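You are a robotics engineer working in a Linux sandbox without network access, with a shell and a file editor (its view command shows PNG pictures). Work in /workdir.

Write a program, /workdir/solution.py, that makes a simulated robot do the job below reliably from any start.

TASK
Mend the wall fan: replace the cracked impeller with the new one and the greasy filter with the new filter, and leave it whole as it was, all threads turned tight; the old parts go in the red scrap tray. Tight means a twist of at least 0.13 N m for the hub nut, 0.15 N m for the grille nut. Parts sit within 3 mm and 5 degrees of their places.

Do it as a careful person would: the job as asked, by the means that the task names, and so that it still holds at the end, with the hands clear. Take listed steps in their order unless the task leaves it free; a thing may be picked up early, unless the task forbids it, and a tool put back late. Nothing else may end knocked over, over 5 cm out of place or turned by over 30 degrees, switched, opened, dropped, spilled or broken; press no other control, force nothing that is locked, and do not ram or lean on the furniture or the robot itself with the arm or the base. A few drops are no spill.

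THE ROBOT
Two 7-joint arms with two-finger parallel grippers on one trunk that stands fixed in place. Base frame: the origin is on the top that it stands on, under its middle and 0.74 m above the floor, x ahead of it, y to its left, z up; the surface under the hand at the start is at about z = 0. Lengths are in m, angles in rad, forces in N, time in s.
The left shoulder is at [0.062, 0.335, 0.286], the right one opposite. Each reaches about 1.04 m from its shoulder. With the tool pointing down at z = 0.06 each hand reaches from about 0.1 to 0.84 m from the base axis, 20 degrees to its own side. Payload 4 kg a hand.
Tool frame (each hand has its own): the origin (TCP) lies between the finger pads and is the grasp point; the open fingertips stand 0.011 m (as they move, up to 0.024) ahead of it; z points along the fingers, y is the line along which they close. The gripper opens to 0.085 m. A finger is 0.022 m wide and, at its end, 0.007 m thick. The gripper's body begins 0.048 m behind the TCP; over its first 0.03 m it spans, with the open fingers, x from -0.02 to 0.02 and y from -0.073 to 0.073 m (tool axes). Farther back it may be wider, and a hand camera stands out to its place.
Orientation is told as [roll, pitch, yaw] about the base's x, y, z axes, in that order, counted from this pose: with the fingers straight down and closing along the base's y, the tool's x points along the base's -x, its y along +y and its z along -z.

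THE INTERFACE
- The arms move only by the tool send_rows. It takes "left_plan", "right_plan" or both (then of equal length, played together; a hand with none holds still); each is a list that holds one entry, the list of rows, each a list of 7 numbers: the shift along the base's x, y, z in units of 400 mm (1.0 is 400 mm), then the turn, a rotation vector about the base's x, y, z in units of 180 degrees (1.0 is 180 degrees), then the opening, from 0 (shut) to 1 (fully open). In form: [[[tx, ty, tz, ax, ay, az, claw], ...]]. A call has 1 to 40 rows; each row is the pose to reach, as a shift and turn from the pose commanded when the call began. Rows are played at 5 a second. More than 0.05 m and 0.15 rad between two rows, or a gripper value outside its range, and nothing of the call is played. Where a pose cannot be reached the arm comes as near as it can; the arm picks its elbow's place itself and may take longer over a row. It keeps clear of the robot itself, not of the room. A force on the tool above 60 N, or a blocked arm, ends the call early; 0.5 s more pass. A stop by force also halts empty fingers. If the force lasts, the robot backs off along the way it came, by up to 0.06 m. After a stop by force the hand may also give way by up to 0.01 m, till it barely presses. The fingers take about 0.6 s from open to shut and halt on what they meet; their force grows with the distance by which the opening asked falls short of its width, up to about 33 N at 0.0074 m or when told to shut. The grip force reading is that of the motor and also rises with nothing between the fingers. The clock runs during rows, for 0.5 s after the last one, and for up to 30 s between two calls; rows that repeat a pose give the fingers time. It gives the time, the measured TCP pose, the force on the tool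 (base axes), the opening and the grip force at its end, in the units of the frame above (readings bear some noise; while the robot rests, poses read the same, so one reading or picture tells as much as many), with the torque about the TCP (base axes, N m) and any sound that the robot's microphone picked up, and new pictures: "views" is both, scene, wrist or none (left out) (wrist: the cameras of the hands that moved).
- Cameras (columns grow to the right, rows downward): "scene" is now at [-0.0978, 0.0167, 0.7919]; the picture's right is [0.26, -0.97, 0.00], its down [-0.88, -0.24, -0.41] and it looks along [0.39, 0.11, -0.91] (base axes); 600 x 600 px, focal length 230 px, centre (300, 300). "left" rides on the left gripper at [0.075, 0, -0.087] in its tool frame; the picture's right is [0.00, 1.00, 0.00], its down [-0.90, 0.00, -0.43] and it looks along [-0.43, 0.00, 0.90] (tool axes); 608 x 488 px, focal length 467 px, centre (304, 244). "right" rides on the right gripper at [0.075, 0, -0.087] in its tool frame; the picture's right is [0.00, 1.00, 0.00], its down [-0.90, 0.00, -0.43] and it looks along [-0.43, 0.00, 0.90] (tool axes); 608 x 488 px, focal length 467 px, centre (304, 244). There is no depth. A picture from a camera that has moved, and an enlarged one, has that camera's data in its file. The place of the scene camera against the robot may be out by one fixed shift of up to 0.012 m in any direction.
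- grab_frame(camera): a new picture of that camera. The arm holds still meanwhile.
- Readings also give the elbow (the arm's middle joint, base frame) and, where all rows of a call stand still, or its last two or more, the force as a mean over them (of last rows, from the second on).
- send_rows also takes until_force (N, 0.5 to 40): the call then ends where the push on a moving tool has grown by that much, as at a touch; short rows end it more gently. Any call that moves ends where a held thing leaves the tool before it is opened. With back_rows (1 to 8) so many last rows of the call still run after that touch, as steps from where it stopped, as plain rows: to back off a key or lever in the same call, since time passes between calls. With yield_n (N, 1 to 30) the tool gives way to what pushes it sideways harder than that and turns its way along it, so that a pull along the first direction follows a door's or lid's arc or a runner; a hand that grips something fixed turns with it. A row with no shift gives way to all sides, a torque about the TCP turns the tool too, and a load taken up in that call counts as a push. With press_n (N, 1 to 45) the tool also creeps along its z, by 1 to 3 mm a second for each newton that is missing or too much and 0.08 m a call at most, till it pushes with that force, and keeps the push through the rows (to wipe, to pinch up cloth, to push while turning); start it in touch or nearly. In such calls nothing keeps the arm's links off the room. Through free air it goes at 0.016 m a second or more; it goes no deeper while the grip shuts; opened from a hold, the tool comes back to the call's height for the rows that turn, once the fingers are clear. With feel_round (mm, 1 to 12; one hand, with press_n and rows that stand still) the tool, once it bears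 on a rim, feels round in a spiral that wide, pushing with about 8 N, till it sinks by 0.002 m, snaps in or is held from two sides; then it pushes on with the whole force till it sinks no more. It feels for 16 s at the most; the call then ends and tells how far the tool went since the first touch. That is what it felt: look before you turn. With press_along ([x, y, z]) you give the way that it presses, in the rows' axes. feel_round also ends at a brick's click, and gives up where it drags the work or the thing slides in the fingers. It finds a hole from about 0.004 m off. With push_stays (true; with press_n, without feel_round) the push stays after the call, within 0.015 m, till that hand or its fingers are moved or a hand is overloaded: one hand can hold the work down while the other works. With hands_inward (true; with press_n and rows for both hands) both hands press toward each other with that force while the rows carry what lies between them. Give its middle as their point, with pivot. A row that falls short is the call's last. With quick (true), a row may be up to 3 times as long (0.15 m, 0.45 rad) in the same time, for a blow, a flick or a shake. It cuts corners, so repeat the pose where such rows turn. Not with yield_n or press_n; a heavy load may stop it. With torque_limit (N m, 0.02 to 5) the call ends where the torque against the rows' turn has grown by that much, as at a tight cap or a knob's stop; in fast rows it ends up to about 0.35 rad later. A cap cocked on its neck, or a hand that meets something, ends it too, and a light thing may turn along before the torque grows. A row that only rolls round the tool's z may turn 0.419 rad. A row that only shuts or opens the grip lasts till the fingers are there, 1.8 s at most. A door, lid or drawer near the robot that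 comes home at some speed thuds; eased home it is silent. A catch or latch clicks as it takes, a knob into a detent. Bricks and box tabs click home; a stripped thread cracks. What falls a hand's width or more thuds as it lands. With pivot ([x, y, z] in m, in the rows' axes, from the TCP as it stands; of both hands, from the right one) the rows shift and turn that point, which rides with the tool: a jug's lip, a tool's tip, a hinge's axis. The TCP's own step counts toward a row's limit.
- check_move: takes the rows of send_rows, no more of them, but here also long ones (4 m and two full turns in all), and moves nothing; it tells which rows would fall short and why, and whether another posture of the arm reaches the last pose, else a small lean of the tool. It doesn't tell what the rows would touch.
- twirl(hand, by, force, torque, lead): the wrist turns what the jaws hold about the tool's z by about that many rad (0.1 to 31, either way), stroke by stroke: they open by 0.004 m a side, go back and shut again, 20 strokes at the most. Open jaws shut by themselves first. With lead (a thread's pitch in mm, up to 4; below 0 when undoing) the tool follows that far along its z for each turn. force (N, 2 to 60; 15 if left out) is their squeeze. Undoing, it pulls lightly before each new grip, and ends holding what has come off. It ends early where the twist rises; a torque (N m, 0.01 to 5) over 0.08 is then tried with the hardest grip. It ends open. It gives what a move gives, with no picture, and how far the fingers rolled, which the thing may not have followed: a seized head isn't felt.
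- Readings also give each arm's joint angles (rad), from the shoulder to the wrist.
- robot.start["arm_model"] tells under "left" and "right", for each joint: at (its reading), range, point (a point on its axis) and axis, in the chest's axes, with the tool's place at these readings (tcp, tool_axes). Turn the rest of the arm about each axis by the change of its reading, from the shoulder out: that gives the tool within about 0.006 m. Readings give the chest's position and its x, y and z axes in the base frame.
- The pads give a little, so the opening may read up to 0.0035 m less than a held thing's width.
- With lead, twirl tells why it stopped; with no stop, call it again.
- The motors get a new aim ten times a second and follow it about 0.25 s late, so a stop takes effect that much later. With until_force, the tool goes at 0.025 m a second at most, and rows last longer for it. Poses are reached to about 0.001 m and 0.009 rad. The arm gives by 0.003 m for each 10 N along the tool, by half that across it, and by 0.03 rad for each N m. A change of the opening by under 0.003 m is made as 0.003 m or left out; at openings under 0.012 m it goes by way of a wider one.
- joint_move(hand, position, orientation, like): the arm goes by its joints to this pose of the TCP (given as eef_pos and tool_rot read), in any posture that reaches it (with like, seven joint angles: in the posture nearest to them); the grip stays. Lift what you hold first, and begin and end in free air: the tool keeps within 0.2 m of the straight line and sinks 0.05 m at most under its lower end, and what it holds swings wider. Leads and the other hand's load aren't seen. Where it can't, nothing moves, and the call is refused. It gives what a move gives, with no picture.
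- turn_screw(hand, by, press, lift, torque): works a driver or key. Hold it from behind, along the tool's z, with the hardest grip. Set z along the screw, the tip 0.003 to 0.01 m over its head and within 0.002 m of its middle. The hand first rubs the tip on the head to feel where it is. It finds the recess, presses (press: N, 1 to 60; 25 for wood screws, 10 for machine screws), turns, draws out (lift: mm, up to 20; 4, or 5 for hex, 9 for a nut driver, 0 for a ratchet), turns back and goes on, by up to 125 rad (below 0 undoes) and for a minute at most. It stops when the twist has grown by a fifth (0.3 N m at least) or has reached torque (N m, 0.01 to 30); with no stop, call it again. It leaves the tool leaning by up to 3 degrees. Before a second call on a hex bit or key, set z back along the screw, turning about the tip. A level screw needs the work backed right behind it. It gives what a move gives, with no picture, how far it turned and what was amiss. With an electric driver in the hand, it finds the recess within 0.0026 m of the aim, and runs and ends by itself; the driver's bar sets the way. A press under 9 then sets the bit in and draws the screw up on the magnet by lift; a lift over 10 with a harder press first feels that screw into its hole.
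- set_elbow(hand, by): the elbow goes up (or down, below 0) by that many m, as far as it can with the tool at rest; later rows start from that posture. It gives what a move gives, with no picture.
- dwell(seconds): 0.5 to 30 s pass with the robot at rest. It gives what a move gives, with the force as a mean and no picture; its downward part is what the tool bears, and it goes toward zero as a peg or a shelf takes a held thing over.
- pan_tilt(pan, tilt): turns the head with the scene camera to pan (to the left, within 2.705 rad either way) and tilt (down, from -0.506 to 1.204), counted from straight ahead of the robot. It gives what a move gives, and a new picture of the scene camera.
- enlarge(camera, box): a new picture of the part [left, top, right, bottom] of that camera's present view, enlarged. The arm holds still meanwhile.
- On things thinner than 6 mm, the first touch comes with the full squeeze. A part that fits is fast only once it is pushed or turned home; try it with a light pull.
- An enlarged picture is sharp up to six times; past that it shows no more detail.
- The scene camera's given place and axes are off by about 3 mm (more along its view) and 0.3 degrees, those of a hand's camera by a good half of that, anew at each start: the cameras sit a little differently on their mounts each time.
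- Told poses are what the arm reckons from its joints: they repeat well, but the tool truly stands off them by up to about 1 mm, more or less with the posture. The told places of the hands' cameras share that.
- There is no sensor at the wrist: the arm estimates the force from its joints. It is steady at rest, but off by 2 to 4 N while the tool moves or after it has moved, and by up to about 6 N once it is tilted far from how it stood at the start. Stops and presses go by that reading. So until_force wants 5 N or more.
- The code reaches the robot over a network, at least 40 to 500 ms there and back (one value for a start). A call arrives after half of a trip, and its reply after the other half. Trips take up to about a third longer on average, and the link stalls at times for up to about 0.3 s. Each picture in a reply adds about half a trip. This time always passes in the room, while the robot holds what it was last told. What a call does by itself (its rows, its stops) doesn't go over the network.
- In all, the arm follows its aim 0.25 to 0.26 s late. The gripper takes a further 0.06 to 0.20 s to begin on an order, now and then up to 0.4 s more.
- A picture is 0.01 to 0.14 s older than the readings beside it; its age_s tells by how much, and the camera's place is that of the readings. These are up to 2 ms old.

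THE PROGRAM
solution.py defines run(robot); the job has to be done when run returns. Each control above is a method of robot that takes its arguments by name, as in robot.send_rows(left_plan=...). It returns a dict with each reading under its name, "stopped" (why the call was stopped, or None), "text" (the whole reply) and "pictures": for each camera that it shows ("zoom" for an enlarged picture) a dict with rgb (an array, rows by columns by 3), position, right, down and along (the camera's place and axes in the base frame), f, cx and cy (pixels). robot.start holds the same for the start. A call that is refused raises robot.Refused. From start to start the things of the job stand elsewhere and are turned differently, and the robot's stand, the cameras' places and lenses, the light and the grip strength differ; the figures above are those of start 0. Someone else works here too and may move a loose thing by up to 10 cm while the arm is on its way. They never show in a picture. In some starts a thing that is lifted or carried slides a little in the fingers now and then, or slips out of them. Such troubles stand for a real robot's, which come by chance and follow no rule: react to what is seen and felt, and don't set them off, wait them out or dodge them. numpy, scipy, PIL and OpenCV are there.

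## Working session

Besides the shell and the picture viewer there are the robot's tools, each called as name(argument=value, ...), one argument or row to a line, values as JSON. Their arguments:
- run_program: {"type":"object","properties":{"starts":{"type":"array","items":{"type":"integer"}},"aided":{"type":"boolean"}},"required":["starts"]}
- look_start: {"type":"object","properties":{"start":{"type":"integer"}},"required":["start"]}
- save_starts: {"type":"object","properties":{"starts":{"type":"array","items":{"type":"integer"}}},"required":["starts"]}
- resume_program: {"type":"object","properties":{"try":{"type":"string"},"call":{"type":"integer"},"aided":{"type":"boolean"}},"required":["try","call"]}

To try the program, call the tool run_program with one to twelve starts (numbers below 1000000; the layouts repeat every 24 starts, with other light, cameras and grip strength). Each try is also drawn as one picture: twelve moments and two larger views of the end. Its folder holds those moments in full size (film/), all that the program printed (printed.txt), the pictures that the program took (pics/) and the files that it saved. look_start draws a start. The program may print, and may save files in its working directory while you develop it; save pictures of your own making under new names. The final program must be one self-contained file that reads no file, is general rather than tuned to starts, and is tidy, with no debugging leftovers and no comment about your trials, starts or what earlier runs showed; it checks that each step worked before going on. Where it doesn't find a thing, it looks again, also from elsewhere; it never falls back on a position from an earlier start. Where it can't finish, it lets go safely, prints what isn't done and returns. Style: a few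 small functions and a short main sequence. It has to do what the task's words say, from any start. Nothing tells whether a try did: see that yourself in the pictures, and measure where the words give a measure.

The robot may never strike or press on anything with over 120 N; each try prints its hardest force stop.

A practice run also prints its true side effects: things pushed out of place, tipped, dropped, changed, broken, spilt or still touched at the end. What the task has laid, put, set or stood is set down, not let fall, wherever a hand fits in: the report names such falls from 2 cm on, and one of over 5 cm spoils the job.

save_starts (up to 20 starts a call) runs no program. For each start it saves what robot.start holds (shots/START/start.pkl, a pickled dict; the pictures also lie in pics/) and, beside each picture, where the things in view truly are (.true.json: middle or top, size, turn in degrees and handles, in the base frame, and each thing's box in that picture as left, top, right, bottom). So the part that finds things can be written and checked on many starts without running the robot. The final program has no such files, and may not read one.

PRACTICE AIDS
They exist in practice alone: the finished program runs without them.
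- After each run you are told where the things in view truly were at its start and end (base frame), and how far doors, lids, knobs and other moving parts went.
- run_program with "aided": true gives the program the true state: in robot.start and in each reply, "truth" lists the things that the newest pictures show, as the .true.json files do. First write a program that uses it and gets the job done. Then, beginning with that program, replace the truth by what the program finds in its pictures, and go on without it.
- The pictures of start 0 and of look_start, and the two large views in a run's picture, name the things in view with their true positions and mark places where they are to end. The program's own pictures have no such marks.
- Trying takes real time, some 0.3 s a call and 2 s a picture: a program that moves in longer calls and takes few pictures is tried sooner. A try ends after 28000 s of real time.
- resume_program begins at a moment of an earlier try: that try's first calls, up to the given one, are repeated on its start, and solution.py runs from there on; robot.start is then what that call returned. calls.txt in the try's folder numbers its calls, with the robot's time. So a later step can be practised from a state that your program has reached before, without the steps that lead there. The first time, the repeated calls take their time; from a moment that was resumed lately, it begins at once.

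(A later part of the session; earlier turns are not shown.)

```bash
cd /workdir && cat src/c_see* src/d_arm*
```

```text
# ---------------------------------------------------------------- seeing

class View:
    """A picture and its camera; `mount` corrects the camera's told place and axes, in the camera's own axes."""

    def __init__(self, picture, mount=np.zeros(6)):
        image = cv2.GaussianBlur(picture['rgb'].astype(np.float32), (0, 0), 0.7)
        self.image = image / np.percentile(image.mean(2), 75)
        self.clear = np.pad(np.ones(np.array(image.shape[:2]) - 4, np.uint8), 2)
        self.told = np.array(picture['position']), np.array([picture[k] for k in ('right', 'down', 'along')]).T
        self.focal, self.centre = picture['f'], np.array([picture['cx'], picture['cy']]) - 0.5
        self.remount(mount)

    def remount(self, mount):
        self.eye = self.told[0] + self.told[1] @ mount[:3]
        self.axes = self.told[1] @ Rotation.from_rotvec(mount[3:]).as_matrix()

    def project(self, points):
        seen = (points - self.eye) @ self.axes
        return self.centre + self.focal * seen[..., :2] / np.maximum(seen[..., 2:], 1e-3)

    def sample(self, pixels):
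        """The colours at these pixels, and whether each shows the scene."""
        pixels = np.clip(pixels, -9, 9999).astype(np.float32)
        return cv2.remap(self.image, pixels, None, cv2.INTER_LINEAR), cv2.remap(self.clear, pixels, None, cv2.INTER_NEAREST) > 0

    def hide(self, points):
        cv2.fillConvexPoly(self.clear, cv2.convexHull(self.project(points).round().astype(np.int32)), 0)

    def pixel_size(self, point):
        return np.linalg.norm(point - self.eye) / self.focal

    def slopes(self, corner, count, cell, z, colour):
        """A map of the level z, seen from above, of how this colour falls along x and y; long vectors are sharp edges."""
        grid = np.stack(np.meshgrid(*[c + cell * np.arange(count) for c in corner], [z], indexing='ij'), -1)[:, :, 0]
        image, clear = self.sample(self.project(grid))
        fall = -np.dstack(np.gradient(cv2.GaussianBlur(image @ np.float32(colour), (0, 0), 1.0)))
        return fall / (np.linalg.norm(fall, axis=2, keepdims=True) + 0.025) * cv2.erode(np.uint8(clear), np.ones((7, 7)))[..., None]


def seen_points(outline, pose, view):
    """The outline's own points, each at the height at which this view shows it."""
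    eye = turned(view.eye[:2] - pose[:2], -pose[3])
    facing = ((eye - outline[:, :2]) * outline[:, 4:6]).sum(1) > 0
    return np.c_[outline[:, :2], np.where(facing, outline[:, 3], outline[:, 2])]


def sharpened(weights, steps):
    """Large weights bring out the grain; where a step in colour is of the right kind, lean them toward that step."""
    lean = 0.13 * (weights ** 2).sum(1) * np.clip((steps * weights).sum(1) / 0.03, 0, 1)
    return weights + steps * (lean / (np.linalg.norm(steps, axis=1) + 0.1))[:, None]


def match(view, outline, pose, span):
    """Look across each edge sample for the picture's edge: own points, pixels found, normals, strength, in view."""
    own = seen_points(outline, pose, view)
    pixels = view.project(placed(own, pose))
    along = view.project(placed(own + 0.001 * np.c_[turned(outline[:, 4:6], PI / 2), np.zeros(len(own))], pose)) - pixels
    normals = turned(along, PI / 2) / np.maximum(np.linalg.norm(along, axis=1, keepdims=True), 1e-9)
    offsets = np.arange(-np.ceil(span) - 1.5, np.ceil(span) + 1.6, 0.5)
    lines = [view.sample((pixels + side * turned(normals, PI / 2))[:, None] + offsets[:, None] * normals[:, None]) for side in (-1, 0, 1)]
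    colours, clear = np.mean([colours for colours, _ in lines], axis=0), lines[1][1]
    colours /= 0.15 + 0.85 * colours.mean(2).max(1)[:, None, None]
    profile = np.einsum('nkc,nc->nk', colours, sharpened(outline[:, 6:9], colours[:, offsets < 0].mean(1) - colours[:, offsets > 0].mean(1)))
    fall, rows = profile[:, :-4] - profile[:, 4:], np.arange(len(own))
    best = fall[:, 1:-1].argmax(1) + 1
    before, peak, after = fall[rows, best - 1], fall[rows, best], fall[rows, best + 1]
    shift = offsets[best + 2] + 0.25 * (before - after) / np.minimum(before - 2 * peak + after, -1e-9)
    found = clear.all(1) & (peak > 0.035) & (peak >= before) & (peak >= after)
    return own, pixels + shift[:, None] * normals, normals, found * np.minimum(peak / 0.09, 1), clear.all(1)


def misses(view, matched, pose):
    """By how many pixels the outline at this pose misses each edge that was found."""
    own, pixels, normals, strength, _ = matched
    return ((view.project(placed(own, pose)) - pixels) * normals).sum(1)[strength > 0]


def fit(view, outline, pose, play, slack=0.003):
    """Refine a pose, each number within about its play; give it with the share of the outline that agrees."""
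    start, pose, play = np.array(pose, float), np.array(pose, float), np.array(play)
    for span in np.maximum(slack / view.pixel_size(pose[:3]) * np.array([1, 0.5, 0.25]), 2):
        matched = match(view, outline, pose, span)
        if matched[3].sum() < 10:
            return pose, 0.0

        def errors(x):
            miss = misses(view, matched, start + x * play)
            return np.r_[np.sign(miss) * np.sqrt(np.log1p((3 * miss / span) ** 2)) * span / 3, x]
        pose = start + play * optimize.least_squares(errors, (pose - start) / np.maximum(play, 1e-9), max_nfev=15).x
    matched = match(view, outline, pose, 3)
    close = abs(misses(view, matched, pose)) < max(1.2, 0.0006 / view.pixel_size(pose[:3]))
    return pose, matched[3][matched[3] > 0][close].sum() / max(matched[4].sum(), 0.35 * len(outline))


def search(view, outline, near, radius, period):
    """The poses within the radius of `near` at which the outline covers the picture's edges, the best first."""
    outline = outline[outline[:, 2] < 0.12]
    height, extent = near[2] + np.median(outline[:, 2]), np.linalg.norm(outline[:, :2], axis=1).max()
    cell = max(view.pixel_size(near[:3]), 0.001, extent / 45, radius / 300)
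    yaws = near[3] + wrap(np.arange(0, period, 2.2 * cell / extent), period) if period else near[3:4]
    pad = int(1.3 * extent / cell) + 2
    size = 2 * (int(radius / cell) + pad) + 1
    corner = near[:2] - cell * (size // 2)
    colours, group = np.unique(outline[:, 6:9], axis=0, return_inverse=True)
    maps = [view.slopes(corner, size, cell, height, colour).astype(np.float32) for colour in colours]
    best = np.full((size - 2 * pad,) * 2, -np.inf)
    best_yaw = np.zeros_like(best)
    for yaw in yaws:
        pose = level(near, near[2], yaw)
        rays = placed(seen_points(outline, pose, view), pose) - view.eye
        cells = np.round(((view.eye + rays * (height - view.eye[2]) / rays[:, 2:])[:, :2] - near[:2]) / cell).astype(int) + pad
        score = 0
        for k, slopes in enumerate(maps):
            use = (group.ravel() == k) & ((cells >= 0) & (cells <= 2 * pad)).all(1)
            stencil = np.zeros((2 * pad + 1, 2 * pad + 1, 2), np.float32)
            np.add.at(stencil, tuple(cells[use].T), turned(outline[use, 4:6], yaw))
            score = score + cv2.matchTemplate(slopes, stencil, cv2.TM_CCORR)
        best_yaw[score > best] = yaw
        best = np.maximum(best, score)
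    peaks = np.argwhere((best == ndimage.maximum_filter(best, int(0.03 / cell) | 1)) & (best > 0.05 * len(outline)))
    peaks = peaks[np.argsort(-best[tuple(peaks.T)])]
    return [level(corner + cell * (peak + pad), near[2], best_yaw[tuple(peak)]) for peak in peaks]


def find_mount(views, outline, poses):
    """The correction of a hand camera under which all its views put one thing at one place; also that place."""
    matches = [match(view, outline, pose, 3) for view, pose in zip(views, poses)]
    start, play = level(poses[0], 0, poses[0][3]), np.array([.01, .01, 0, .05, 0, 0, .0025, .0025, .004, .004, .004, .004])

    def errors(x):
        for view in views:
            view.remount((x * play)[6:])
        return np.concatenate([x] + [3 * misses(view, matched, start + (x * play)[:6]) / np.sqrt(matched[3].sum())
                                     for view, matched in zip(views, matches)])
    best = optimize.least_squares(errors, np.zeros(12), loss='soft_l1', f_scale=0.5).x * play
    return best[6:], start + best[:6]


def find_table(view, inside):
    """The table top: the rectangle round these points along whose sides the wood ends most clearly."""
    cell, count = 0.005, 440
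    corner = inside.mean(0) - cell * count / 2
    slopes = view.slopes(corner, count, cell, 0.0, WOOD).reshape(-1, 2)
    cells = (cell * (np.indices((count, count)).reshape(2, -1).T - count / 2))[np.linalg.norm(slopes, axis=1) > 0.3]
    slopes = slopes[np.linalg.norm(slopes, axis=1) > 0.3]
    found = []
    for yaw in np.arange(0, PI / 2, 0.01):
        sides = []
        for normal in turned([1, 0], yaw + np.arange(4) * PI / 2):
            line = np.bincount(np.clip(cells @ normal / cell, 0, count).astype(int), slopes @ normal, count + 1)
            line[:int(((inside - inside.mean(0)) @ normal).max() / cell)] = 0
            sides.append((line.max(), line.argmax() * cell))
        found.append((sum(score for score, _ in sides), yaw, np.array([reach for _, reach in sides])))
    _, yaw, reach = max(found, key=lambda one: one[0])
    middle = inside.mean(0) + turned((reach[:2] - reach[2:]) / 2, yaw)
    return Thing('table', tuple((reach[:2] + reach[2:]) / 2), 0, 0, pose=level(middle, 0, yaw))


# ---------------------------------------------------------------- the arms

TCP, WRIST = [(0, 0, 0.02)], [(0, 0, 0.3295)]   # over the pinch
UPPER_ARM = 1.34                                # in lengths of the forearm
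FOLDED, STRETCHED = 0.253, 0.725                # limits for the distance from shoulder to wrist
TURN_LOW, TURN_HIGH = -5.4, -0.9                # how far the hand's yaw, counted from the arm's heading, goes with ease


def mirrored(rows):
    return np.array([(sx * x, sy * y, z) for x, y, z in rows for sx in (-1, 1) for sy in (-1, 1)])


def hand_shape(opening):
    """Own points on the outside of a hand: fingers, body and camera."""
    y = opening / 2
    gripper = [(.011, y + .008, -.0045), (.015, y + .02, .03), (.02, .073, .068), (.02, .035, .068), (.04, .04, .11), (.05, .05, .2)]
    return np.vstack([mirrored(gripper), mirrored([(.022, .025, .085)]) - (0.08, 0, 0)])


def finger_shapes(opening):
    """Sets of own points whose hulls cover the fingers as the hand's camera sees them."""
    y = opening / 2
    pad = [(x, y + dy, z) for x in (-.013, .013) for dy in (-.002, .010) for z in (-.006, .045)]
    link = [(x, dy, z) for x in (-.017, .017) for dy, z in ((y + .004, .018), (y + .02, .022), (y - .002, .06), (.075, .055), (.075, .07))]
    return [np.array(shape) * (1, side, 1) for shape in (pad, link) for side in (-1, 1)]


class Arm:
    def __init__(self, robot, side):
        self.robot, self.side = robot, side
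        self.shoulder = np.array(robot.start['arm_model'][side]['point'][1]) + robot.start['chest position']
        self.read(robot.start)
        self.opening = self.width

    def read(self, reply):
        roll, pitch, yaw = reply[self.side + '_tool_rot']
        pose = np.r_[reply[self.side + '_eef_pos'], yaw, pitch, roll]
        pose[:3] = placed(np.negative(TCP), pose)[0]
        self.joints = reply[self.side + '_joint angles']
        about = self.heading(pose) - PI + self.joints[6] * (1 if self.side == 'right' else -1)
        pose[3] = about + wrap(yaw - about)
        self.pose, self.width, self.elbow = pose, reply[self.side + '_width'], np.array(reply[self.side + '_elbow'])
        return reply['stopped']

    def heading(self, pose):
        return np.arctan2(pose[..., 1] - self.shoulder[1], pose[..., 0] - self.shoulder[0])

    def polar(self, pose):
        """A hand's pose as [radius, heading, z, yaw from the heading, pitch, roll] about the shoulder."""
        return np.r_[apart(pose, self.shoulder), self.heading(pose), pose[2], pose[3] - self.heading(pose), pose[4:]]

    def cartesian(self, polar):
        pose = np.array(polar, float)
        pose[..., 3] += pose[..., 1]
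        pose[..., :2] = self.shoulder[:2] + turned(pose[..., :2] * (1, 0), pose[..., 1])
        return pose

    def wrist(self, poses):
        """The wrist's place from the shoulder at each of these poses."""
        return placed(WRIST, poses)[..., 0, :] - self.shoulder

    def reaches(self, poses):
        span = np.linalg.norm(self.wrist(poses), axis=-1)
        off_body = apart(placed([(0, 0, 0.1), (-0.08, 0, 0.085)], poses), self.shoulder) > (0.14, 0.1)
        off_pole = (poses[..., 1] > 0.03) | (self.heading(poses) > -1.8)
        return (span > FOLDED - 1e-6) & (span < STRETCHED) & off_body.all(-1) & off_pole

    def play(self, poses, openings=None, **stops):
        """Go through these poses; tell whether one of the stops asked for ended the move."""
        openings = np.broadcast_to(self.opening if openings is None else openings, len(poses))
        for k in range(0, len(poses), 40):
            rows = [[*(placed(TCP, pose) - placed(TCP, self.pose))[0] / 0.4,
                     *(attitude(pose) * attitude(self.pose).inv()).as_rotvec() / PI, min(opening / 0.085, 1)]
                    for pose, opening in zip(poses[k:k + 40], openings[k:k + 40])]
            stopped = self.read(self.robot.send_rows(**{self.side + '_plan': [np.array(rows).tolist()]}, **stops))
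            self.opening, last = openings[k:k + 40][-1], poses[k:k + 40][-1]
            if stopped and (not stops or 'left the tool' in stopped):
                raise Trouble(stopped)
            if stopped:
                return True
            if np.linalg.norm(self.pose[:3] - last[:3]) > 0.012 or abs(wrap(self.pose[3:] - last[3:])).max() > 0.1:
                raise Trouble('the arm fell short of a pose')
        return False

    def follow(self, corners, step=0.04, opening=None, **stops):
        """Go along straight lines through these poses, by no more than `step` a row."""
        corners = np.vstack([self.pose, corners])
        moves = np.diff(corners, axis=0)
        rows = np.maximum(np.linalg.norm(moves[:, :3], axis=1) / step, np.linalg.norm(moves[:, 3:], axis=1) / 0.13)
        rows = np.r_[0, np.cumsum(rows + 1e-6)]
        at = np.linspace(0, rows[-1], int(np.ceil(rows[-1])) + 1)[1:]
        return self.play(np.array([np.interp(at, rows, column) for column in corners.T]).T, opening, **stops)

    def straighten(self, turn=None):
        """Bring the elbow back into the arm's upright plane, from which it strays as the hand turns or swings.

        The steps are so small that the hand hardly leaves its place. It may take a new yaw from the arm's heading.
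        """
        start, joints = self.pose, np.array(self.joints)
        if turn is None and abs(joints[2]) < 0.35:
            return
        goal = start if turn is None else start + YAW * (turn - self.polar(start)[3])
        (x, y, z), bend = self.wrist(goal), joints[3]
        heading, tilt = np.arctan2(y, x), np.arctan2(np.hypot(x, y), z) - np.arctan2(np.sin(bend), UPPER_ARM + np.cos(bend))
        upright = np.array([-heading, tilt, 0, bend, 0, PI - tilt - bend, heading - PI - goal[3]])
        for share in np.linspace(0, 1, int(abs(joints[2]) * np.sqrt(2 + 14 * abs(joints[1]))) + 2)[1:]:
            pose, like = start + share * (goal - start), joints + share * (upright - joints)
            self.read(self.robot.joint_move(hand=self.side, position=placed(TCP, pose)[0].tolist(),
                                            orientation=wrap(pose[:2:-1]).tolist(), like=like.tolist()))

    def grip(self, opening):
        self.play([self.pose], opening)

    def lower(self, goal, beyond=0.0):
        """Go straight down to the goal and so far beyond it, until something is met; give the height over the goal."""
        self.follow([goal + UP * (self.pose[2] - goal[2])])
        heights = np.arange(self.pose[2] - goal[2], 0.008 if beyond else 0, -0.005)[1:]
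        heights = np.r_[heights, np.arange(min(0.008, self.pose[2] - goal[2]), -beyond, -0.002) if beyond else [], -beyond]
        self.play([goal + UP * height for height in heights], until_force=7)
        return self.pose[2] - goal[2]

    def twirl(self, **how):
        """Turn what the fingers hold; give why it ended, and how far the fingers rolled."""
        reply = self.robot.twirl(hand=self.side, **how)
        stopped = self.read(reply) or ''
        self.opening = 0.0 if 'still held' in stopped else self.width
        return stopped, abs(reply['fingers rolled'])

    def raise_high(self):
        """Lift the hand over everything, keeping the arm in the upright plane in which it stands."""
        heading, start = self.heading(self.pose), self.pose
        corners = []
        for radius, z, tip in ((apart(start, self.shoulder), 0.42, 0), (0.46, 0.6, 0.5), (0.5, 0.78, 1.15)):
            angles = (Rotation.from_rotvec([*turned([0, -tip], heading), 0]) * attitude(start)).as_euler('ZYX')
            corners.append(np.r_[self.cartesian([radius, heading, z, 0, 0, 0])[:3], start[3] + wrap(angles[0] - start[3]), angles[1:]])
        self.follow(corners)
```

```bash
cd /workdir && cat src/e_bench* src/f_plan*
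```

```text
# ---------------------------------------------------------------- what is where

FLAT = np.array([0.01, 0.01, 0.001, 0.1, 0, 0])         # play in the pose of a thing that lies level
LOOSE = np.array([0.01, 0.01, 0.004, 0.1, 0.05, 0.05])  # and of one that may not
GOOD, FAIR = 0.7, 0.5   # share of an outline that must agree with a picture: to find a thing, and where it is expected


class Bench:
    """The robot, and what it knows of the table and the things on it."""

    def __init__(self, robot):
        self.robot, self.arm, self.other_arm = robot, Arm(robot, 'left'), Arm(robot, 'right')
        self.fan = Thing('fan', (0.085, 0.085), 0, 0.115, CLOSED_FAN, PI, 0.105, 0.018)
        self.grille = Thing('grille', (0.085, 0.085), 0, 0.036, grille_outline(0.02), PI, 0.026, 0.018, (0, 0.079), fitted=True)
        self.nuts, self.hub_nut = [make_grille_nut(-STUDS), make_grille_nut(STUDS)], make_hub_nut()
        self.old_filter = make_filter('greasy filter', -BLUE, True)
        self.new_filter = make_filter('new filter', 0.4 * LIGHT, False)
        self.old_impeller = make_impeller('cracked impeller', OLIVE, True)
        self.new_impeller = make_impeller('new impeller', BLUE, False)
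        self.tray = Thing('scrap tray', (0.14, 0.08), 0, 0.025, edges(box(0.14, 0.08), RED, 0.025, 0.012))
        self.leaflet = make_leaflet()
        self.things = [self.fan, self.grille, *self.nuts, self.hub_nut, self.old_filter, self.new_filter,
                       self.old_impeller, self.new_impeller, self.tray, self.leaflet]
        self.fixtures = [Thing('arm', (0, 0), 0.055, 9, pose=level(arm.shoulder)) for arm in (self.arm, self.other_arm)]
        self.fixtures += [Thing('pole', (0.11, 0), 0.036, 9, pose=level((-0.085, 0))),
                          Thing('foot of the pole', (0, 0), 0.053, 0.1, pose=level((0, 0)))]
        self.table = self.bare = self.home = self.held = self.hold = None
        self.mount = np.zeros(6)

    def seat_of(self, part):
        return level(self.fan.pose[:2] + turned([part.seat[0], 0], self.fan.pose[3]), part.seat[1], self.fan.pose[3])

    def set_pose(self, thing, pose):
        thing.pose = pose
        if thing is self.fan:
            for part in self.things:
                if part.fitted:
                    part.pose = self.seat_of(part)

    def set_fitted(self, part, fitted):
        part.fitted = fitted
        self.fan.outline, self.fan.period = (CLOSED_FAN, PI) if self.grille.fitted else (OPEN_FAN, PI / 2)

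    def in_hand(self):
        """Where the held part is now."""
        return carried(self.hold[0], self.hold[1], self.arm.pose)

    def obstacles(self, *skip):
        return [thing for thing in self.things + self.fixtures
                if thing.pose is not None and not thing.fitted and thing is not self.held and thing not in skip]

    def support(self, pose):
        """What lies under a part at this pose, other than the table."""
        return [thing for thing in (self.fan, self.tray) if thing.pose is not None and thing.holds(pose)]

    def rise_needed(self, poses, points, margin, *skip):
        """How far each pose must rise for the points that ride with it to clear all things by the margin."""
        points = placed(points, poses)
        top = np.max([thing.top_at(points, margin) for thing in self.obstacles(*skip)], axis=0)
        return (top + margin - points[..., 2]).max(-1)

    def look(self):
        """A view from the working hand, without its fingers."""
        view = View(self.robot.grab_frame(camera=self.arm.side)['pictures'][self.arm.side], self.mount)
        for shape in finger_shapes(self.arm.width):
            view.hide(placed(shape, self.arm.pose))
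        return view

    def overview(self, picture):
        """A view from the head, without the robot itself."""
        view, cube = View(picture), mirrored([(1, 1, -1), (1, 1, 1)])
        for arm in (self.arm, self.other_arm):
            view.hide(np.vstack([arm.shoulder * (1, 1, 0.15) + 0.042 * cube, arm.shoulder + 0.05 * cube]))
            view.hide(np.vstack([arm.shoulder + 0.045 * cube, arm.elbow + 0.045 * cube]))
        return view

    def could_lie(self, thing, pose):
        """Whether there is something to bear the thing at this pose, and no other thing is there."""
        if pose[2] > 0.02:
            return self.fan.holds(pose) and not any(
                nut is not thing and nut.fitted and apart(nut.pose, pose) < 0.02 for nut in self.nuts)
        on_table = self.table is None or self.table.holds(pose)
        return on_table and all(other.distance(pose) > 0 for other in self.obstacles(thing, self.tray))

    def spot(self, view, thing, near, radius, play=FLAT):
        """The thing's pose in this view, if it lies within the radius of that one."""
        guesses = [pose for pose in search(view, thing.outline, near, radius, thing.period) if self.could_lie(thing, pose)]
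        fits = [fit(view, thing.outline, pose, play * (1, 1, 1, *[thing.period > 0] * 3), thing.height / 25 + 0.003)
                for pose in guesses[:4 if radius > 0.03 else 1]]
        pose, share = max(fits, key=lambda one: one[1], default=(None, 0))
        return pose if share > (GOOD if radius > 0.01 else FAIR) else None

    def see(self, view, thing, near, radius):
        """Note where the thing lies if this view shows it, be it on the table or on the fan."""
        if thing.fitted:
            self.see(view, self.fan, level(near, 0, self.fan.pose[3]), radius + abs(thing.seat[0]))
            tries = [(thing.pose, 0.006)]
        else:
            tries = [(level(near, 0.004 * (self.tray in self.support(near) and thing is not self.tray), near[3]), radius)]
            if thing.seat and self.fan.pose is not None and apart(self.fan.pose, near) < radius + 0.1:
                tops = (0.099,) if self.grille.fitted else (0.079, 0.052, thing.seat[1])
                tries += [(level(self.fan.pose, z, near[3]), 0.085) for z in tops]
        for guess, within in tries:
            pose = self.spot(view, thing, guess, within, FLAT if thing.fitted else FLAT + UP * 0.002)
            if pose is not None:
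                self.set_pose(thing, pose)
                return True
        return False

    def note_table(self, view):
        """Find the table's edges and its bare wood. Beyond the edges ahead of the robot there may be a wall."""
        things = [thing for thing in self.things if thing.pose is not None and not thing.fitted]
        self.table = find_table(view, np.vstack([placed(thing.footprint(margin=-0.015), thing.pose)[:, :2] for thing in things]))
        for k in range(4):
            yaw = self.table.pose[3] + k * PI / 2
            if np.cos(yaw) > 0.3:
                middle = self.table.pose[:2] + turned([self.table.half[k % 2] + 1, 0], yaw)
                self.fixtures.append(Thing('wall', (1, 3), 0, 9, pose=level(middle, 0, yaw)))
        red, green, blue = np.moveaxis(cv2.GaussianBlur(view.image, (0, 0), 1.5), -1, 0)
        tone = np.dstack([(green - blue) / np.maximum(red - blue, 0.01), red - blue]).astype(np.float32)
        pixels = view.project(placed(self.table.footprint(margin=-0.1), self.table.pose)).astype(np.float32)
        hue, depth = np.median(cv2.remap(tone, pixels[None], None, cv2.INTER_NEAREST)[0], axis=0)
        view.clear[:] = (abs(tone[..., 0] - hue) < 0.13) & (tone[..., 1] > 0.35 * depth)
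        for thing in things:
            corners = np.vstack([thing.footprint(z, 0.02) for z in (0, thing.height)])
            cv2.fillConvexPoly(view.clear, cv2.convexHull(view.project(placed(corners, thing.pose)).astype(np.int32)), 1)
        self.bare = view

    def shift_overview(self, shift):
        """Correct what only the head has seen by what its camera's place is out."""
        walls = [fixture for fixture in self.fixtures if fixture.name == 'wall']
        for thing in (self.leaflet, self.tray, self.new_filter, self.new_impeller, self.table, *walls):
            if thing.pose is not None:
                thing.pose = thing.pose + shift
        self.bare.eye = self.bare.eye + shift[:3]

    def room_at(self, part, poses):
        """How far the part would be from other things at each pose; below 0 where the table has no bare place for it."""
        points = placed(part.footprint(), poses)
        room = np.min([thing.distance(points).min(-1) for thing in self.obstacles(part)], axis=0)
        bare = self.bare.sample(self.bare.project(points * (1, 1, 0)))[1] | ~self.table.holds(points, 0.03)
        return np.where(bare.all(-1), room, -1)


# ---------------------------------------------------------------- planning

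LEANS = [0] + [sign * lean for lean in np.arange(0.08, 0.6, 0.08) for sign in (-1, 1)]
BULGES = [(out, 0) for out in (0, -.05, .05, -.1, .1, -.17, .17, -.25, .25, -.4)] + [(0, .3), (0, -.3), (0, .6), (-.1, .5)]
PACES = [(0, 1), (0, 0.3), (0.35, 0.65), (0.7, 1)]   # the part of a way on which the hand turns
HOVER = 0.09


def table_grid(bench, step, yaws):
    """Level poses all over that part of the table which the arm reaches well."""
    xy = bench.arm.shoulder[:2] + step * (np.indices((int(1.4 / step),) * 2).reshape(2, -1).T - int(0.7 / step))
    xy = xy[bench.table.holds(xy, 0.085) & (abs(apart(xy, bench.arm.shoulder) - 0.465) < 0.205) & (xy[:, 0] > 0.08)]
    return np.vstack([np.c_[xy, np.tile([0, yaw, 0, 0], (len(xy), 1))] for yaw in yaws])


def free_spots(bench, part, near):
    """Places to set a part down, the best first: close to `near`, with room round them, away from the table's edge."""
    poses = table_grid(bench, 0.02, [0] if part.radius else bench.table.pose[3] + np.arange(4) * PI / 2)
    room = bench.room_at(part, poses)
    elbow_room = np.min([thing.distance(poses) for thing in bench.obstacles(part) if thing.height > 0.09], axis=0)
    cost = apart(poses, near) + 3 * np.maximum(0.06 - room, 0) + 3 * np.maximum(0.13 - elbow_room, 0)
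    cost += 2 * np.maximum(apart(poses, bench.arm.shoulder) - 0.58, 0) + 0.15 * ~bench.table.holds(poses, 0.12)
    if part.pitch and bench.grille.fitted:
        cost += sum(apart(poses, spot) < 0.17 for spot in free_spots(bench, bench.grille, near)[:1])
    return list(poses[room > 0.02][np.argsort(cost[room > 0.02])][:200])


def work_places(bench):
    """Poses for the fan at which the hand can turn all the way round on each of its threads, the nearest first."""
    fan, circle = bench.fan, np.vstack([placed(hand_shape(0.04), YAW * yaw) for yaw in np.arange(8) * PI / 4])
    poses = np.vstack([fan.pose * (1, 1, 0, 1, 0, 0), table_grid(bench, 0.015, fan.pose[3] + np.arange(-6, 7) * PI / 12)])
    sites = placed([(0, 0, 0.058), (-STUDS, 0, 0.105), (STUDS, 0, 0.105)], poses)
    fine = (apart(sites, bench.arm.shoulder) > (0.26, 0.245, 0.245)).all(1) & (apart(sites, np.zeros(2)) > 0.19).all(1)
    poses, sites = poses[fine], sites[fine]
    room, shift = bench.room_at(fan, poses), apart(poses, fan.pose) + 0.05 * abs(poses[:, 3] - fan.pose[3])
    for k in np.argsort(shift + 2 * np.maximum(0.035 - room, 0) * (shift > 0)):
        hands = np.c_[sites[k], np.zeros((3, 3))]
        if (room[k] > 0.015 or shift[k] == 0) and (bench.rise_needed(hands, circle, 0.015, fan) < 0).all():
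            yield poses[k]


def hand_for(bench, part, pose, lean, across):
    """The best hand pose that holds the part at this pose, and its cost. `across` is the hand's yaw on a handle."""
    arm, heading = bench.arm, bench.arm.heading(pose)
    turns = np.linspace(TURN_LOW, TURN_HIGH, 15) if part.radius else np.array([(pose[3] + across - heading) % (2 * PI) - 2 * PI])
    hands = np.array([[*pose[:2], pose[2] + part.pinch + 0.01 * abs(lean), heading + turn, lean, 0] for turn in turns])
    shape, skip = hand_shape(part.width + 0.02), (part, *bench.support(pose))
    fine = (turns > TURN_LOW - 0.55) & (turns < TURN_HIGH + 0.55) & arm.reaches(hands) & arm.reaches(hands + UP * HOVER)
    fine &= bench.rise_needed(hands, shape, 0.006, *skip) < 0
    cost = 0.1 * abs(turns + PI) + 0.1 * abs(turns - arm.polar(arm.pose)[3]) + 3 * abs(lean) + np.where(fine, 0, np.inf)
    cost += abs(turns - np.clip(turns, TURN_LOW, TURN_HIGH))
    cost += sum(0.4 * (bench.rise_needed(hands, shape, margin, *skip) > 0) for margin in (0.015, 0.03))
    return hands[cost.argmin()], cost.min()


def best_target(bench, part, targets, lean, across):
    """Of the targets, in their order of merit, the one that suits this grip best: its cost, itself and the hand's pose."""
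    best = np.inf, None, None
    for k, target in enumerate(targets):
        if 0.01 * k < best[0]:
            hand, cost = hand_for(bench, part, target, lean, across)
            best = min(best, (cost + 0.01 * k, target, hand), key=lambda one: one[0])
    return best


def plan_grip(bench, part, targets, leans=LEANS):
    """A hand pose in which to take the part so that it can be set down level at one of the targets, or None.

    A handle may be taken askew if its part lies on the table, where it can turn as the fingers shut.
    """
    skews = [0] if part.radius or bench.support(part.pose) else [0, -0.25, 0.25, -0.5, 0.5]
    grips, plans = [], []
    for lean, across, skew in product(leans, [0] if part.radius else [0, PI], skews):
        hand, cost = hand_for(bench, part, part.pose, lean, across + skew)
        grips.append((cost + 4 * abs(skew), hand, lean, across))
    for cost, hand, lean, across in sorted(grips, key=lambda grip: grip[0]):
        if cost < min([total for total, _ in plans], default=np.inf):
            plans.append((cost + best_target(bench, part, targets, lean, across)[0], hand))
    total, hand = min(plans, key=lambda plan: plan[0], default=(np.inf, None))
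    return hand if total < np.inf else None


def route(bench, goal, points):
    """A way to a hand pose, round the shoulder, as short and as low as the things on the table allow."""
    arm, share = bench.arm, np.linspace(0, 1, 61)
    start, end = arm.polar(arm.pose), arm.polar(goal)
    for margin in (0.025, 0.012, 0.002):
        ways = []
        for bulge, pace in product(BULGES, PACES):
            way = start + (end - start) * share[:, None]
            way[:, :2] += np.outer(np.minimum(1, 4 * np.minimum(share, 1 - share)), bulge)
            way[:, 0] = np.maximum(way[:, 0], min(start[0], end[0], 0.185))
            way[:, 3] = np.interp(share, pace, (start[3], end[3]))
            way = arm.cartesian(way)
            way[:, 2] = np.minimum(start[2], end[2])
            wrist = arm.wrist(way)
            folded = np.sqrt(np.maximum(FOLDED ** 2 - (wrist[:, :2] ** 2).sum(1), 0)) - wrist[:, 2]
            z = way[:, 2] + np.max([bench.rise_needed(way, points, margin), folded, 0 * share], axis=0)
            z = np.where(apart(way[:, None], way[None]) < 0.03, z, 0).max(1)
            way[:, 2] = np.minimum(np.maximum.accumulate(z), np.maximum.accumulate(z[::-1])[::-1])
            way[:, 2] = np.maximum(way[:, 2], np.interp(share, [0, 0.15, 0.85, 1], [start[2], 0, 0, end[2]]))
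            if way[:, 2].max() < max(0.36, start[2] + 0.001) and arm.reaches(way[1:-1]).all():
                ways.append((np.linalg.norm(np.diff(way[:, :3], axis=0), axis=1).sum() + way[:, 2].max() + 0.01 * (pace != (0, 1)) + 0.3 * np.abs(bulge).sum(), way))
        if ways:
            return min(ways, key=lambda one: one[0])[1]
    raise Trouble('there is no clear way for the hand')
```

```bash
cd /workdir && cat src/g_handle* src/h_steps*
```

```text
# ---------------------------------------------------------------- moving, looking and handling

def travel(bench, goal, opening=None):
    """Take the hand, and what it holds, to the goal or as low over it as is clear."""
    arm = bench.arm
    points = hand_shape(max(arm.width, opening or 0))
    if bench.held:
        load = placed(bench.held.footprint(), bench.in_hand())
        points = np.vstack([points, attitude(arm.pose).inv().apply(load - arm.pose[:3])])
    way = route(bench, goal, points)
    if way[0, 2] > arm.pose[2] + 0.004:
        arm.follow([arm.pose + UP * (way[0, 2] - arm.pose[2])], 0.03)
    swing, turn = np.ptp(arm.heading(way)), np.ptp(way[:, 3] - arm.heading(way))
    for leg in np.array_split(way[1:], 1 + int(max(swing / 1.1, turn / 2.2))):
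        arm.follow(leg, 0.03 if bench.held else 0.04, opening)
        arm.straighten()


def hover(bench, place, z, turn=-PI):
    """Bring the empty hand to where its camera looks down on a place."""
    arm = bench.arm
    polar = np.r_[np.clip(apart(place, arm.shoulder), 0.22, 0.6), arm.heading(place), z, turn, 0, 0]
    for _ in range(8):
        goal = arm.cartesian(polar)
        goal[:2] -= turned([0.02, 0], goal[3])
        if bench.rise_needed(goal, hand_shape(0.07), 0.025) < 0.33 - z:
            break
        polar[0] += 0.04 * np.sign(0.3 - polar[0])
    travel(bench, goal, 0.07)


def stand_aside(bench):
    """Swing the working arm out of the head's view."""
    goal = bench.arm.cartesian([0.33, 2.1, 0.33, -PI, 0, 0])
    if bench.table is None:
        bench.arm.follow([bench.arm.pose + UP * max(0.33 - bench.arm.pose[2], 0)])
    travel(bench, goal)


def lookouts(bench, near):
    """Ever wider views, each with the place and the radius to search: from here, from higher up, then from all over."""
    yield bench.look(), near, 0.12
    ring_round = [bench.arm.cartesian([radius, heading, 0, 0, 0, 0]) for radius in (0.3, 0.55) for heading in np.arange(-2.4, 1.7, 0.5)]
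    places = [place for place in sorted(ring_round, key=lambda place: apart(place, near)) if bench.table.holds(place)]
    for place, turn in [(near, -2.0), (near, -4.6)] + [(place, -PI) for place in places]:
        try:
            hover(bench, place, 0.26, turn)
        except Trouble:
            continue
        yield bench.look(), level(place, 0, near[3]), 0.25


def find(bench, thing):
    for view, near, radius in lookouts(bench, thing.pose):
        if bench.see(view, thing, near, radius):
            return
    raise Trouble(f'the {thing.name} is nowhere to be seen')


def approach(bench, part, plan):
    """Bring the open fingers round a part, following it if it is moved. `plan` gives the hand's pose on it."""
    arm, opening = bench.arm, part.width + (0.013 if part.radius else 0.024)
    for _ in range(6):
        above = plan() + UP * HOVER
        travel(bench, above, opening + 0.02)
        find(bench, part)
        hand = plan()
        if apart(hand, arm.pose) > 0.04 or abs(hand - arm.pose)[3:].max() > 0.35 or arm.pose[2] > above[2] + 0.1:
            continue
        arm.follow([hand + UP * (arm.pose[2] - hand[2])], opening=opening)
        if arm.lower(hand) < 0.003:
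            pose = bench.spot(bench.look(), part, part.pose, 0.005)
            if pose is not None and apart(pose, hand) < (0.0035 if bench.mount.any() else 0.006):
                bench.set_pose(part, pose)
                return
        arm.follow([arm.pose + UP * (above[2] - arm.pose[2])])
    raise Trouble(f'the fingers did not get round the {part.name}')


def take_hold(bench, part):
    """Shut the fingers on the part between them and note how it lies in them."""
    arm = bench.arm
    arm.grip(0)
    if abs(arm.width - part.width + 0.001) > 0.004:
        raise Trouble(f'the fingers did not shut on the {part.name}')
    yaw = part.pose[3] + (0 if part.radius else wrap(arm.pose[3] - part.pose[3], PI))
    pose = level(arm.pose, arm.pose[2] - part.pinch - 0.01 * abs(arm.pose[4]), yaw)
    bench.held, bench.hold = part, (pose, arm.pose)
    if part.seat:
        bench.set_fitted(part, False)
    measure_hold(bench, bench.look())


def measure_hold(bench, view):
    """See how the held part lies in the fingers."""
    part, guess = bench.held, bench.in_hand()
    play = LOOSE if part.period else LOOSE * (1, 1, 0.2, 0, 0, 0)
    starts = [guess] + search(view, part.outline, guess, 0.012, part.period if part.radius else 0)[:1]
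    pose, share = max((fit(view, part.outline, start, play) for start in starts), key=lambda one: one[1])
    if share > FAIR:
        bench.hold = pose, bench.arm.pose


def pick(bench, part, targets, leans=LEANS):
    """Take a part in such a way that it can go to one of the poses that `targets` gives."""
    def plan():
        hand = plan_grip(bench, part, targets(), leans)
        if hand is None:
            raise Trouble(f'there is no way to grip the {part.name}')
        return hand
    if plan_grip(bench, part, targets(), leans) is None:
        find(bench, part)
    approach(bench, part, plan)
    take_hold(bench, part)
    lift(bench)


def lift(bench):
    """Draw the held part straight up, clear of what it stood on or in."""
    foot = bench.in_hand()[2]
    clear = 0.135 if bench.held.seat and bench.fan.holds(bench.arm.pose) else foot + 0.012
    if bench.arm.follow([bench.arm.pose + UP * max(clear - foot, 0.012)], 0.005, until_force=20):
        raise Trouble(f'the {bench.held.name} is stuck')


def hand_at(bench, target, yaw=None):
    """The hand's pose when the held part stands at the target; with a round part the hand takes the yaw given."""
    now = bench.in_hand()
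    target = level(target, target[2], target[3] if yaw is None else now[3] + yaw - bench.arm.pose[3])
    hand = carried(bench.arm.pose, now, target)
    hand[3] = bench.arm.heading(hand) + (hand[3] - bench.arm.heading(hand)) % (2 * PI) - 2 * PI
    return hand


def plan_place(bench, targets):
    """The target to which the held part can go as it is held, and the hand's yaw there if that is free."""
    part, lean = bench.held, hand_at(bench, bench.in_hand())[4]
    _, target, hand = best_target(bench, part, targets, lean, bench.arm.pose[3] - bench.in_hand()[3])
    if target is None:
        raise Trouble(f'there is no place for the {part.name}')
    return target, hand[3] if part.radius else None


def release(bench):
    """Let go of the held part where it stands, and draw the hand up."""
    arm, part = bench.arm, bench.held
    bench.set_pose(part, bench.in_hand() * (1, 1, 1, 1, 0, 0))
    bench.held = None
    arm.grip(part.width + 0.013)
    arm.follow([arm.pose + UP * HOVER], 0.02)


def set_down(bench, targets):
    """Stand the held part at one of these poses, and see where it has come to rest."""
    arm, part = bench.arm, bench.held
    target, yaw = plan_place(bench, targets)
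    travel(bench, hand_at(bench, target, yaw) + UP * 0.015)
    measure_hold(bench, bench.look())
    if arm.lower(hand_at(bench, target, yaw), 0.008) > 0.007:
        arm.follow([arm.pose + UP * 0.015])
        raise Trouble(f'something is in the way of the {part.name}')
    release(bench)
    find(bench, part)


def let_go(bench):
    """After a trouble: set down what the hand still holds, and bring the hand up."""
    arm, part = bench.arm, bench.held
    if part and arm.width > part.width - 0.006:
        try:
            lift(bench)
            return set_down(bench, free_spots(bench, part, arm.pose))
        except Trouble:
            if bench.held and arm.width > part.width - 0.006:
                arm.lower(arm.pose - UP * bench.in_hand()[2], 0.008)
                return release(bench)
    if bench.held:
        bench.set_pose(part, level(bench.in_hand(), 0, bench.in_hand()[3]))
        bench.held = None
    arm.grip(max(arm.opening, arm.width + 0.012))
    arm.follow([arm.pose + UP * max(0.17 - arm.pose[2], 0.02)])
    arm.straighten(np.clip(arm.polar(arm.pose)[3], TURN_LOW - 0.55, TURN_HIGH + 0.55))


# ---------------------------------------------------------------- threads and seats

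STROKE = TURN_HIGH - TURN_LOW
TIGHT = 0.22    # N m, with a margin over what either nut needs


def on_axis(bench, nut, height, turn):
    """The hand's pose on a nut that stands so far up its thread."""
    return level(nut.pose, nut.seat[1] + height + nut.pinch, bench.arm.heading(nut.pose) + turn)


def stroke(bench, nut, height, way):
    """Take a new grip on the nut and turn it as far as the wrist goes: 1 undoes it, -1 does it up. Tell if it bound."""
    arm, share = bench.arm, np.linspace(0, 1, 13)[:, None]
    start = on_axis(bench, nut, height, TURN_LOW if way > 0 else TURN_HIGH)
    if abs(start[3] - arm.pose[3]) > 0.05:
        arm.play(arm.pose + share * YAW * (start[3] - arm.pose[3]), nut.width + 0.012)
    arm.follow([start])
    turning = arm.pose + share * way * STROKE * (YAW + UP * nut.pitch / (2 * PI))
    return arm.play(turning, 0, **({} if way > 0 else {'torque_limit': 0.3}))


def unscrew(bench, nut):
    """Undo a nut and lift it off."""
    approach(bench, nut, lambda: on_axis(bench, nut, max(nut.pose[2] - nut.seat[1], 0), TURN_LOW))
    for height in np.arange(0, nut.travel - nut.pitch, STROKE * nut.pitch / (2 * PI)):
        stroke(bench, nut, height, 1)
    if 'still held' not in bench.arm.twirl(by=-31, force=20, lead=-1000 * nut.pitch)[0]:
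        raise Trouble(f'the {nut.name} has not come off')
    take_hold(bench, nut)
    lift(bench)
    bench.arm.straighten(-PI)


def run_down(bench, nut):
    """Start the held nut, which stands on the tip of its thread, and turn it most of the way down."""
    arm, start, rise = bench.arm, bench.in_hand(), STROKE * nut.pitch / (2 * PI)
    arm.follow([carried(arm.pose, start, start - share * (STROKE * YAW + rise * UP)) for share in np.linspace(0, 1, 20)])
    nut.pose, bench.held = bench.seat_of(nut), None
    bench.set_fitted(nut, True)
    for height in np.arange(nut.travel - rise, 1.2 * rise, -rise):
        if stroke(bench, nut, height, -1):
            break


def tighten(bench, nut):
    """Turn the nut between the fingers until it takes the torque, and once more to be sure that it stays."""
    for by in (20, 2, 2):
        stopped, rolled = bench.arm.twirl(by=by, force=15, torque=TIGHT, lead=1000 * nut.pitch)
        if 'torque' in stopped and rolled < 0.3:
            return
    raise Trouble(f'the {nut.name} has not come tight')


def seats(bench, part):
    seat = bench.seat_of(part) + UP * part.travel
    return [seat, seat + YAW * PI] if part is bench.new_filter else [seat]


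def lower_into_seat(bench, part):
    """Line the held part up over its place in the fan and lower it until it sits there."""
    arm = bench.arm
    target, yaw = plan_place(bench, seats(bench, part))
    yaw, flip = arm.heading(target) + TURN_HIGH if part.pitch else yaw, target[3] - bench.fan.pose[3]
    for nudge in [(0, 0), (0, 0), *turned([0.0013, 0], np.arange(4) * PI / 2)]:
        for _ in range(3):
            above = hand_at(bench, seats(bench, part)[0] + YAW * flip, yaw)
            travel(bench, above + UP * (0.14 - target[2]))
            view = bench.look()
            measure_hold(bench, view)
            view.hide(placed(np.vstack([part.footprint(z, 0.002) for z in (0, part.height)]), bench.in_hand()))
            if part.radius and not bench.see(view, bench.fan, bench.fan.pose, 0.11):
                raise Trouble('the fan is not where it was')
            goal = hand_at(bench, seats(bench, part)[0] + YAW * flip + np.r_[nudge, 0, 0, 0, 0], yaw)
            if apart(goal, arm.pose) < 0.01:
                break
        height = arm.lower(goal, 0.006)
        if abs(height + 0.001) < 0.003:
            return
        arm.follow([arm.pose + UP * (0.125 - bench.in_hand()[2])], 0.01)
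    raise Trouble(f'the {part.name} does not go into its place')


def sits_right(bench, part):
    """Look whether a part lies in its place in the fan."""
    view = bench.look()
    bench.see(view, bench.fan, bench.fan.pose, 0.02)
    seat = bench.seat_of(part)
    pose = bench.spot(view, part, seat, 0.008, LOOSE * (0.05, 0.05, 1, 1, 1, 1) if part.pitch else LOOSE)
    return pose is not None and np.linalg.norm(pose[:3] - seat[:3]) < 0.0028 and abs(pose[4:]).max() < 0.05


# ---------------------------------------------------------------- the steps

TRIES = 6


def survey(bench):
    """Get both arms out of the head's view and find everything on the table."""
    if bench.other_arm.pose[2] < 0.7:
        bench.other_arm.raise_high()
    stand_aside(bench)
    things, middle = [bench.leaflet, bench.fan, bench.tray, bench.new_filter, bench.new_impeller], level((0.25, 0.15))
    views = [bench.overview(bench.robot.grab_frame(camera='scene')['pictures']['scene'])]
    for pan in (None, 0.8, -0.2):
        if pan and any(thing.pose is None for thing in things):
            views.append(bench.overview(bench.robot.pan_tilt(pan=pan, tilt=1.2)['pictures']['scene']))
        for thing in things:
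            if thing.pose is None:
                bench.see(views[-1], thing, middle, 0.65)
    if bench.leaflet.pose is None or bench.fan.pose is None:
        raise Trouble('the fan or the leaflet is not to be seen')
    if bench.table is None:
        bench.note_table(views[0])
    sighted = bench.fan.pose
    find(bench, bench.fan)
    if apart(bench.fan.pose, sighted) < 0.025:
        bench.shift_overview(level(bench.fan.pose - sighted))
    for thing in things:
        if thing.pose is None and not any(bench.see(view, thing, *where) for view, *where in lookouts(bench, middle)):
            raise Trouble(f'the {thing.name} is nowhere to be seen')


def make_room(bench):
    """If the fan stands too close to the arm to be worked on, move it a little."""
    fan = bench.fan
    for place in work_places(bench):
        if apart(place, fan.pose) == 0 and place[3] == fan.pose[3]:
            return
        if plan_grip(bench, fan, [place]) is not None:
            pick(bench, fan, lambda: [place])
            bench.home = fan.pose if bench.home is None else bench.home
            return set_down(bench, [place])
    raise Trouble('there is no room to work on the fan')


def calibrate(bench):
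    """Look at the fan from all sides to learn how the hand's camera sits on its mount."""
    views, poses = [], []
    for turn, z in ((-1.1, 0.21), (-2.5, 0.16), (-3.9, 0.21), (-5.3, 0.17)):
        hover(bench, bench.fan.pose, z, turn)
        views.append(bench.look())
        poses.append(bench.spot(views[-1], bench.fan, bench.fan.pose, 0.03, LOOSE))
        if poses[-1] is None or apart(poses[-1], poses[0]) > 0.012:
            find(bench, bench.fan)
            raise Trouble('the fan is not where it was')
    bench.mount, pose = find_mount(views, bench.fan.outline, poses)
    bench.set_pose(bench.fan, pose)


def take_off(bench, part):
    """Take a part off the fan and stand it on the table."""
    def spots():
        return free_spots(bench, part, bench.fan.pose)
    if part.fitted and part.pitch:
        unscrew(bench, part)
    else:
        pick(bench, part, spots)
    set_down(bench, spots())


def scrap(bench, part):
    """Take an old part out of the fan and lay it in the tray."""
    tray = bench.tray

    def spots():
        ends = [tray.pose[:2] + turned([x, y], tray.pose[3]) for y in (0, -0.01, 0.01)[:3 if part.radius else 1] for x in (-0.064, 0.064)]
        return [level(end, 0.004, tray.pose[3] + k * PI / 2) for end in ends for k in range(1 if part.radius else 4)
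                if all(other.distance(end) > 0.055 for other in bench.obstacles(part, tray))]
    hover(bench, tray.pose, 0.24)
    find(bench, tray)
    pick(bench, part, spots)
    set_down(bench, spots())
    hover(bench, tray.pose, 0.24)
    find(bench, tray)
    if not tray.holds(placed(part.footprint(), part.pose), 0.002).all():
        raise Trouble(f'the {part.name} is not in the tray')


def fetch(bench, part):
    """Take up a part with the hand upright; if it lies badly for that, first move it to a better place."""
    for _ in range(3):
        if plan_grip(bench, part, seats(bench, part), [0]) is not None:
            return pick(bench, part, lambda: seats(bench, part), [0])
        pick(bench, part, lambda: free_spots(bench, part, bench.fan.pose))
        set_down(bench, [spot for spot in free_spots(bench, part, bench.fan.pose)])
    raise Trouble(f'there is no way to grip the {part.name}')


def put_on(bench, part):
    """Put a part in its place in the fan; a nut is turned tight."""
    if part.fitted:
        take_off(bench, part)
    if not part.radius:
        hover(bench, bench.fan.pose, 0.2)
        find(bench, bench.fan)
    fetch(bench, part)
    lower_into_seat(bench, part)
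    if part.pitch:
        run_down(bench, part)
        tighten(bench, part)
        bench.arm.follow([bench.arm.pose + UP * 0.05], 0.02)
        bench.arm.straighten(-PI)
    else:
        release(bench)
        bench.set_fitted(part, True)
    if not sits_right(bench, part):
        raise Trouble(f'the {part.name} does not sit right')


def put_back(bench):
    """Stand the fan where it stood."""
    if bench.home is not None and (apart(bench.fan.pose, bench.home) > 0.025 or abs(bench.fan.pose[3] - bench.home[3]) > 0.3):
        pick(bench, bench.fan, lambda: [bench.home * (1, 1, 0, 1, 0, 0)])
        set_down(bench, [bench.home * (1, 1, 0, 1, 0, 0)])
        if apart(bench.fan.pose, bench.home) > 0.02:
            raise Trouble('the fan is not back in its place')


def persist(bench, step, *parts):
    """Do a step, if need be several times; tell whether it worked."""
    for _ in range(TRIES):
        try:
            step(bench, *parts)
            return True
        except (Trouble, bench.robot.Refused) as trouble:
            print(f'Trouble: {trouble}')
        try:
            let_go(bench)
        except (Trouble, bench.robot.Refused) as trouble:
            print(f'Trouble: {trouble}')
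    return False


def run(robot):
    bench = Bench(robot)
    steps = [('find the things', survey),
             ('make room to work', make_room),
             ('set up the camera', calibrate),
             ('take off the first grille nut', take_off, bench.nuts[0]),
             ('take off the second grille nut', take_off, bench.nuts[1]),
             ('take off the grille', take_off, bench.grille),
             ('scrap the greasy filter', scrap, bench.old_filter),
             ('take off the hub nut', take_off, bench.hub_nut),
             ('scrap the cracked impeller', scrap, bench.old_impeller),
             ('fit the new impeller', put_on, bench.new_impeller),
             ('tighten the hub nut', put_on, bench.hub_nut),
             ('fit the new filter', put_on, bench.new_filter),
             ('fit the grille', put_on, bench.grille),
             ('tighten the first grille nut', put_on, bench.nuts[0]),
             ('tighten the second grille nut', put_on, bench.nuts[1]),
             ('put the fan back', put_back)]
    while steps and persist(bench, *steps[0][1:]):
        steps.pop(0)
    persist(bench, stand_aside)
    print('Not done: ' + '; '.join(step[0] for step in steps) if steps else 'The fan is mended.')
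```

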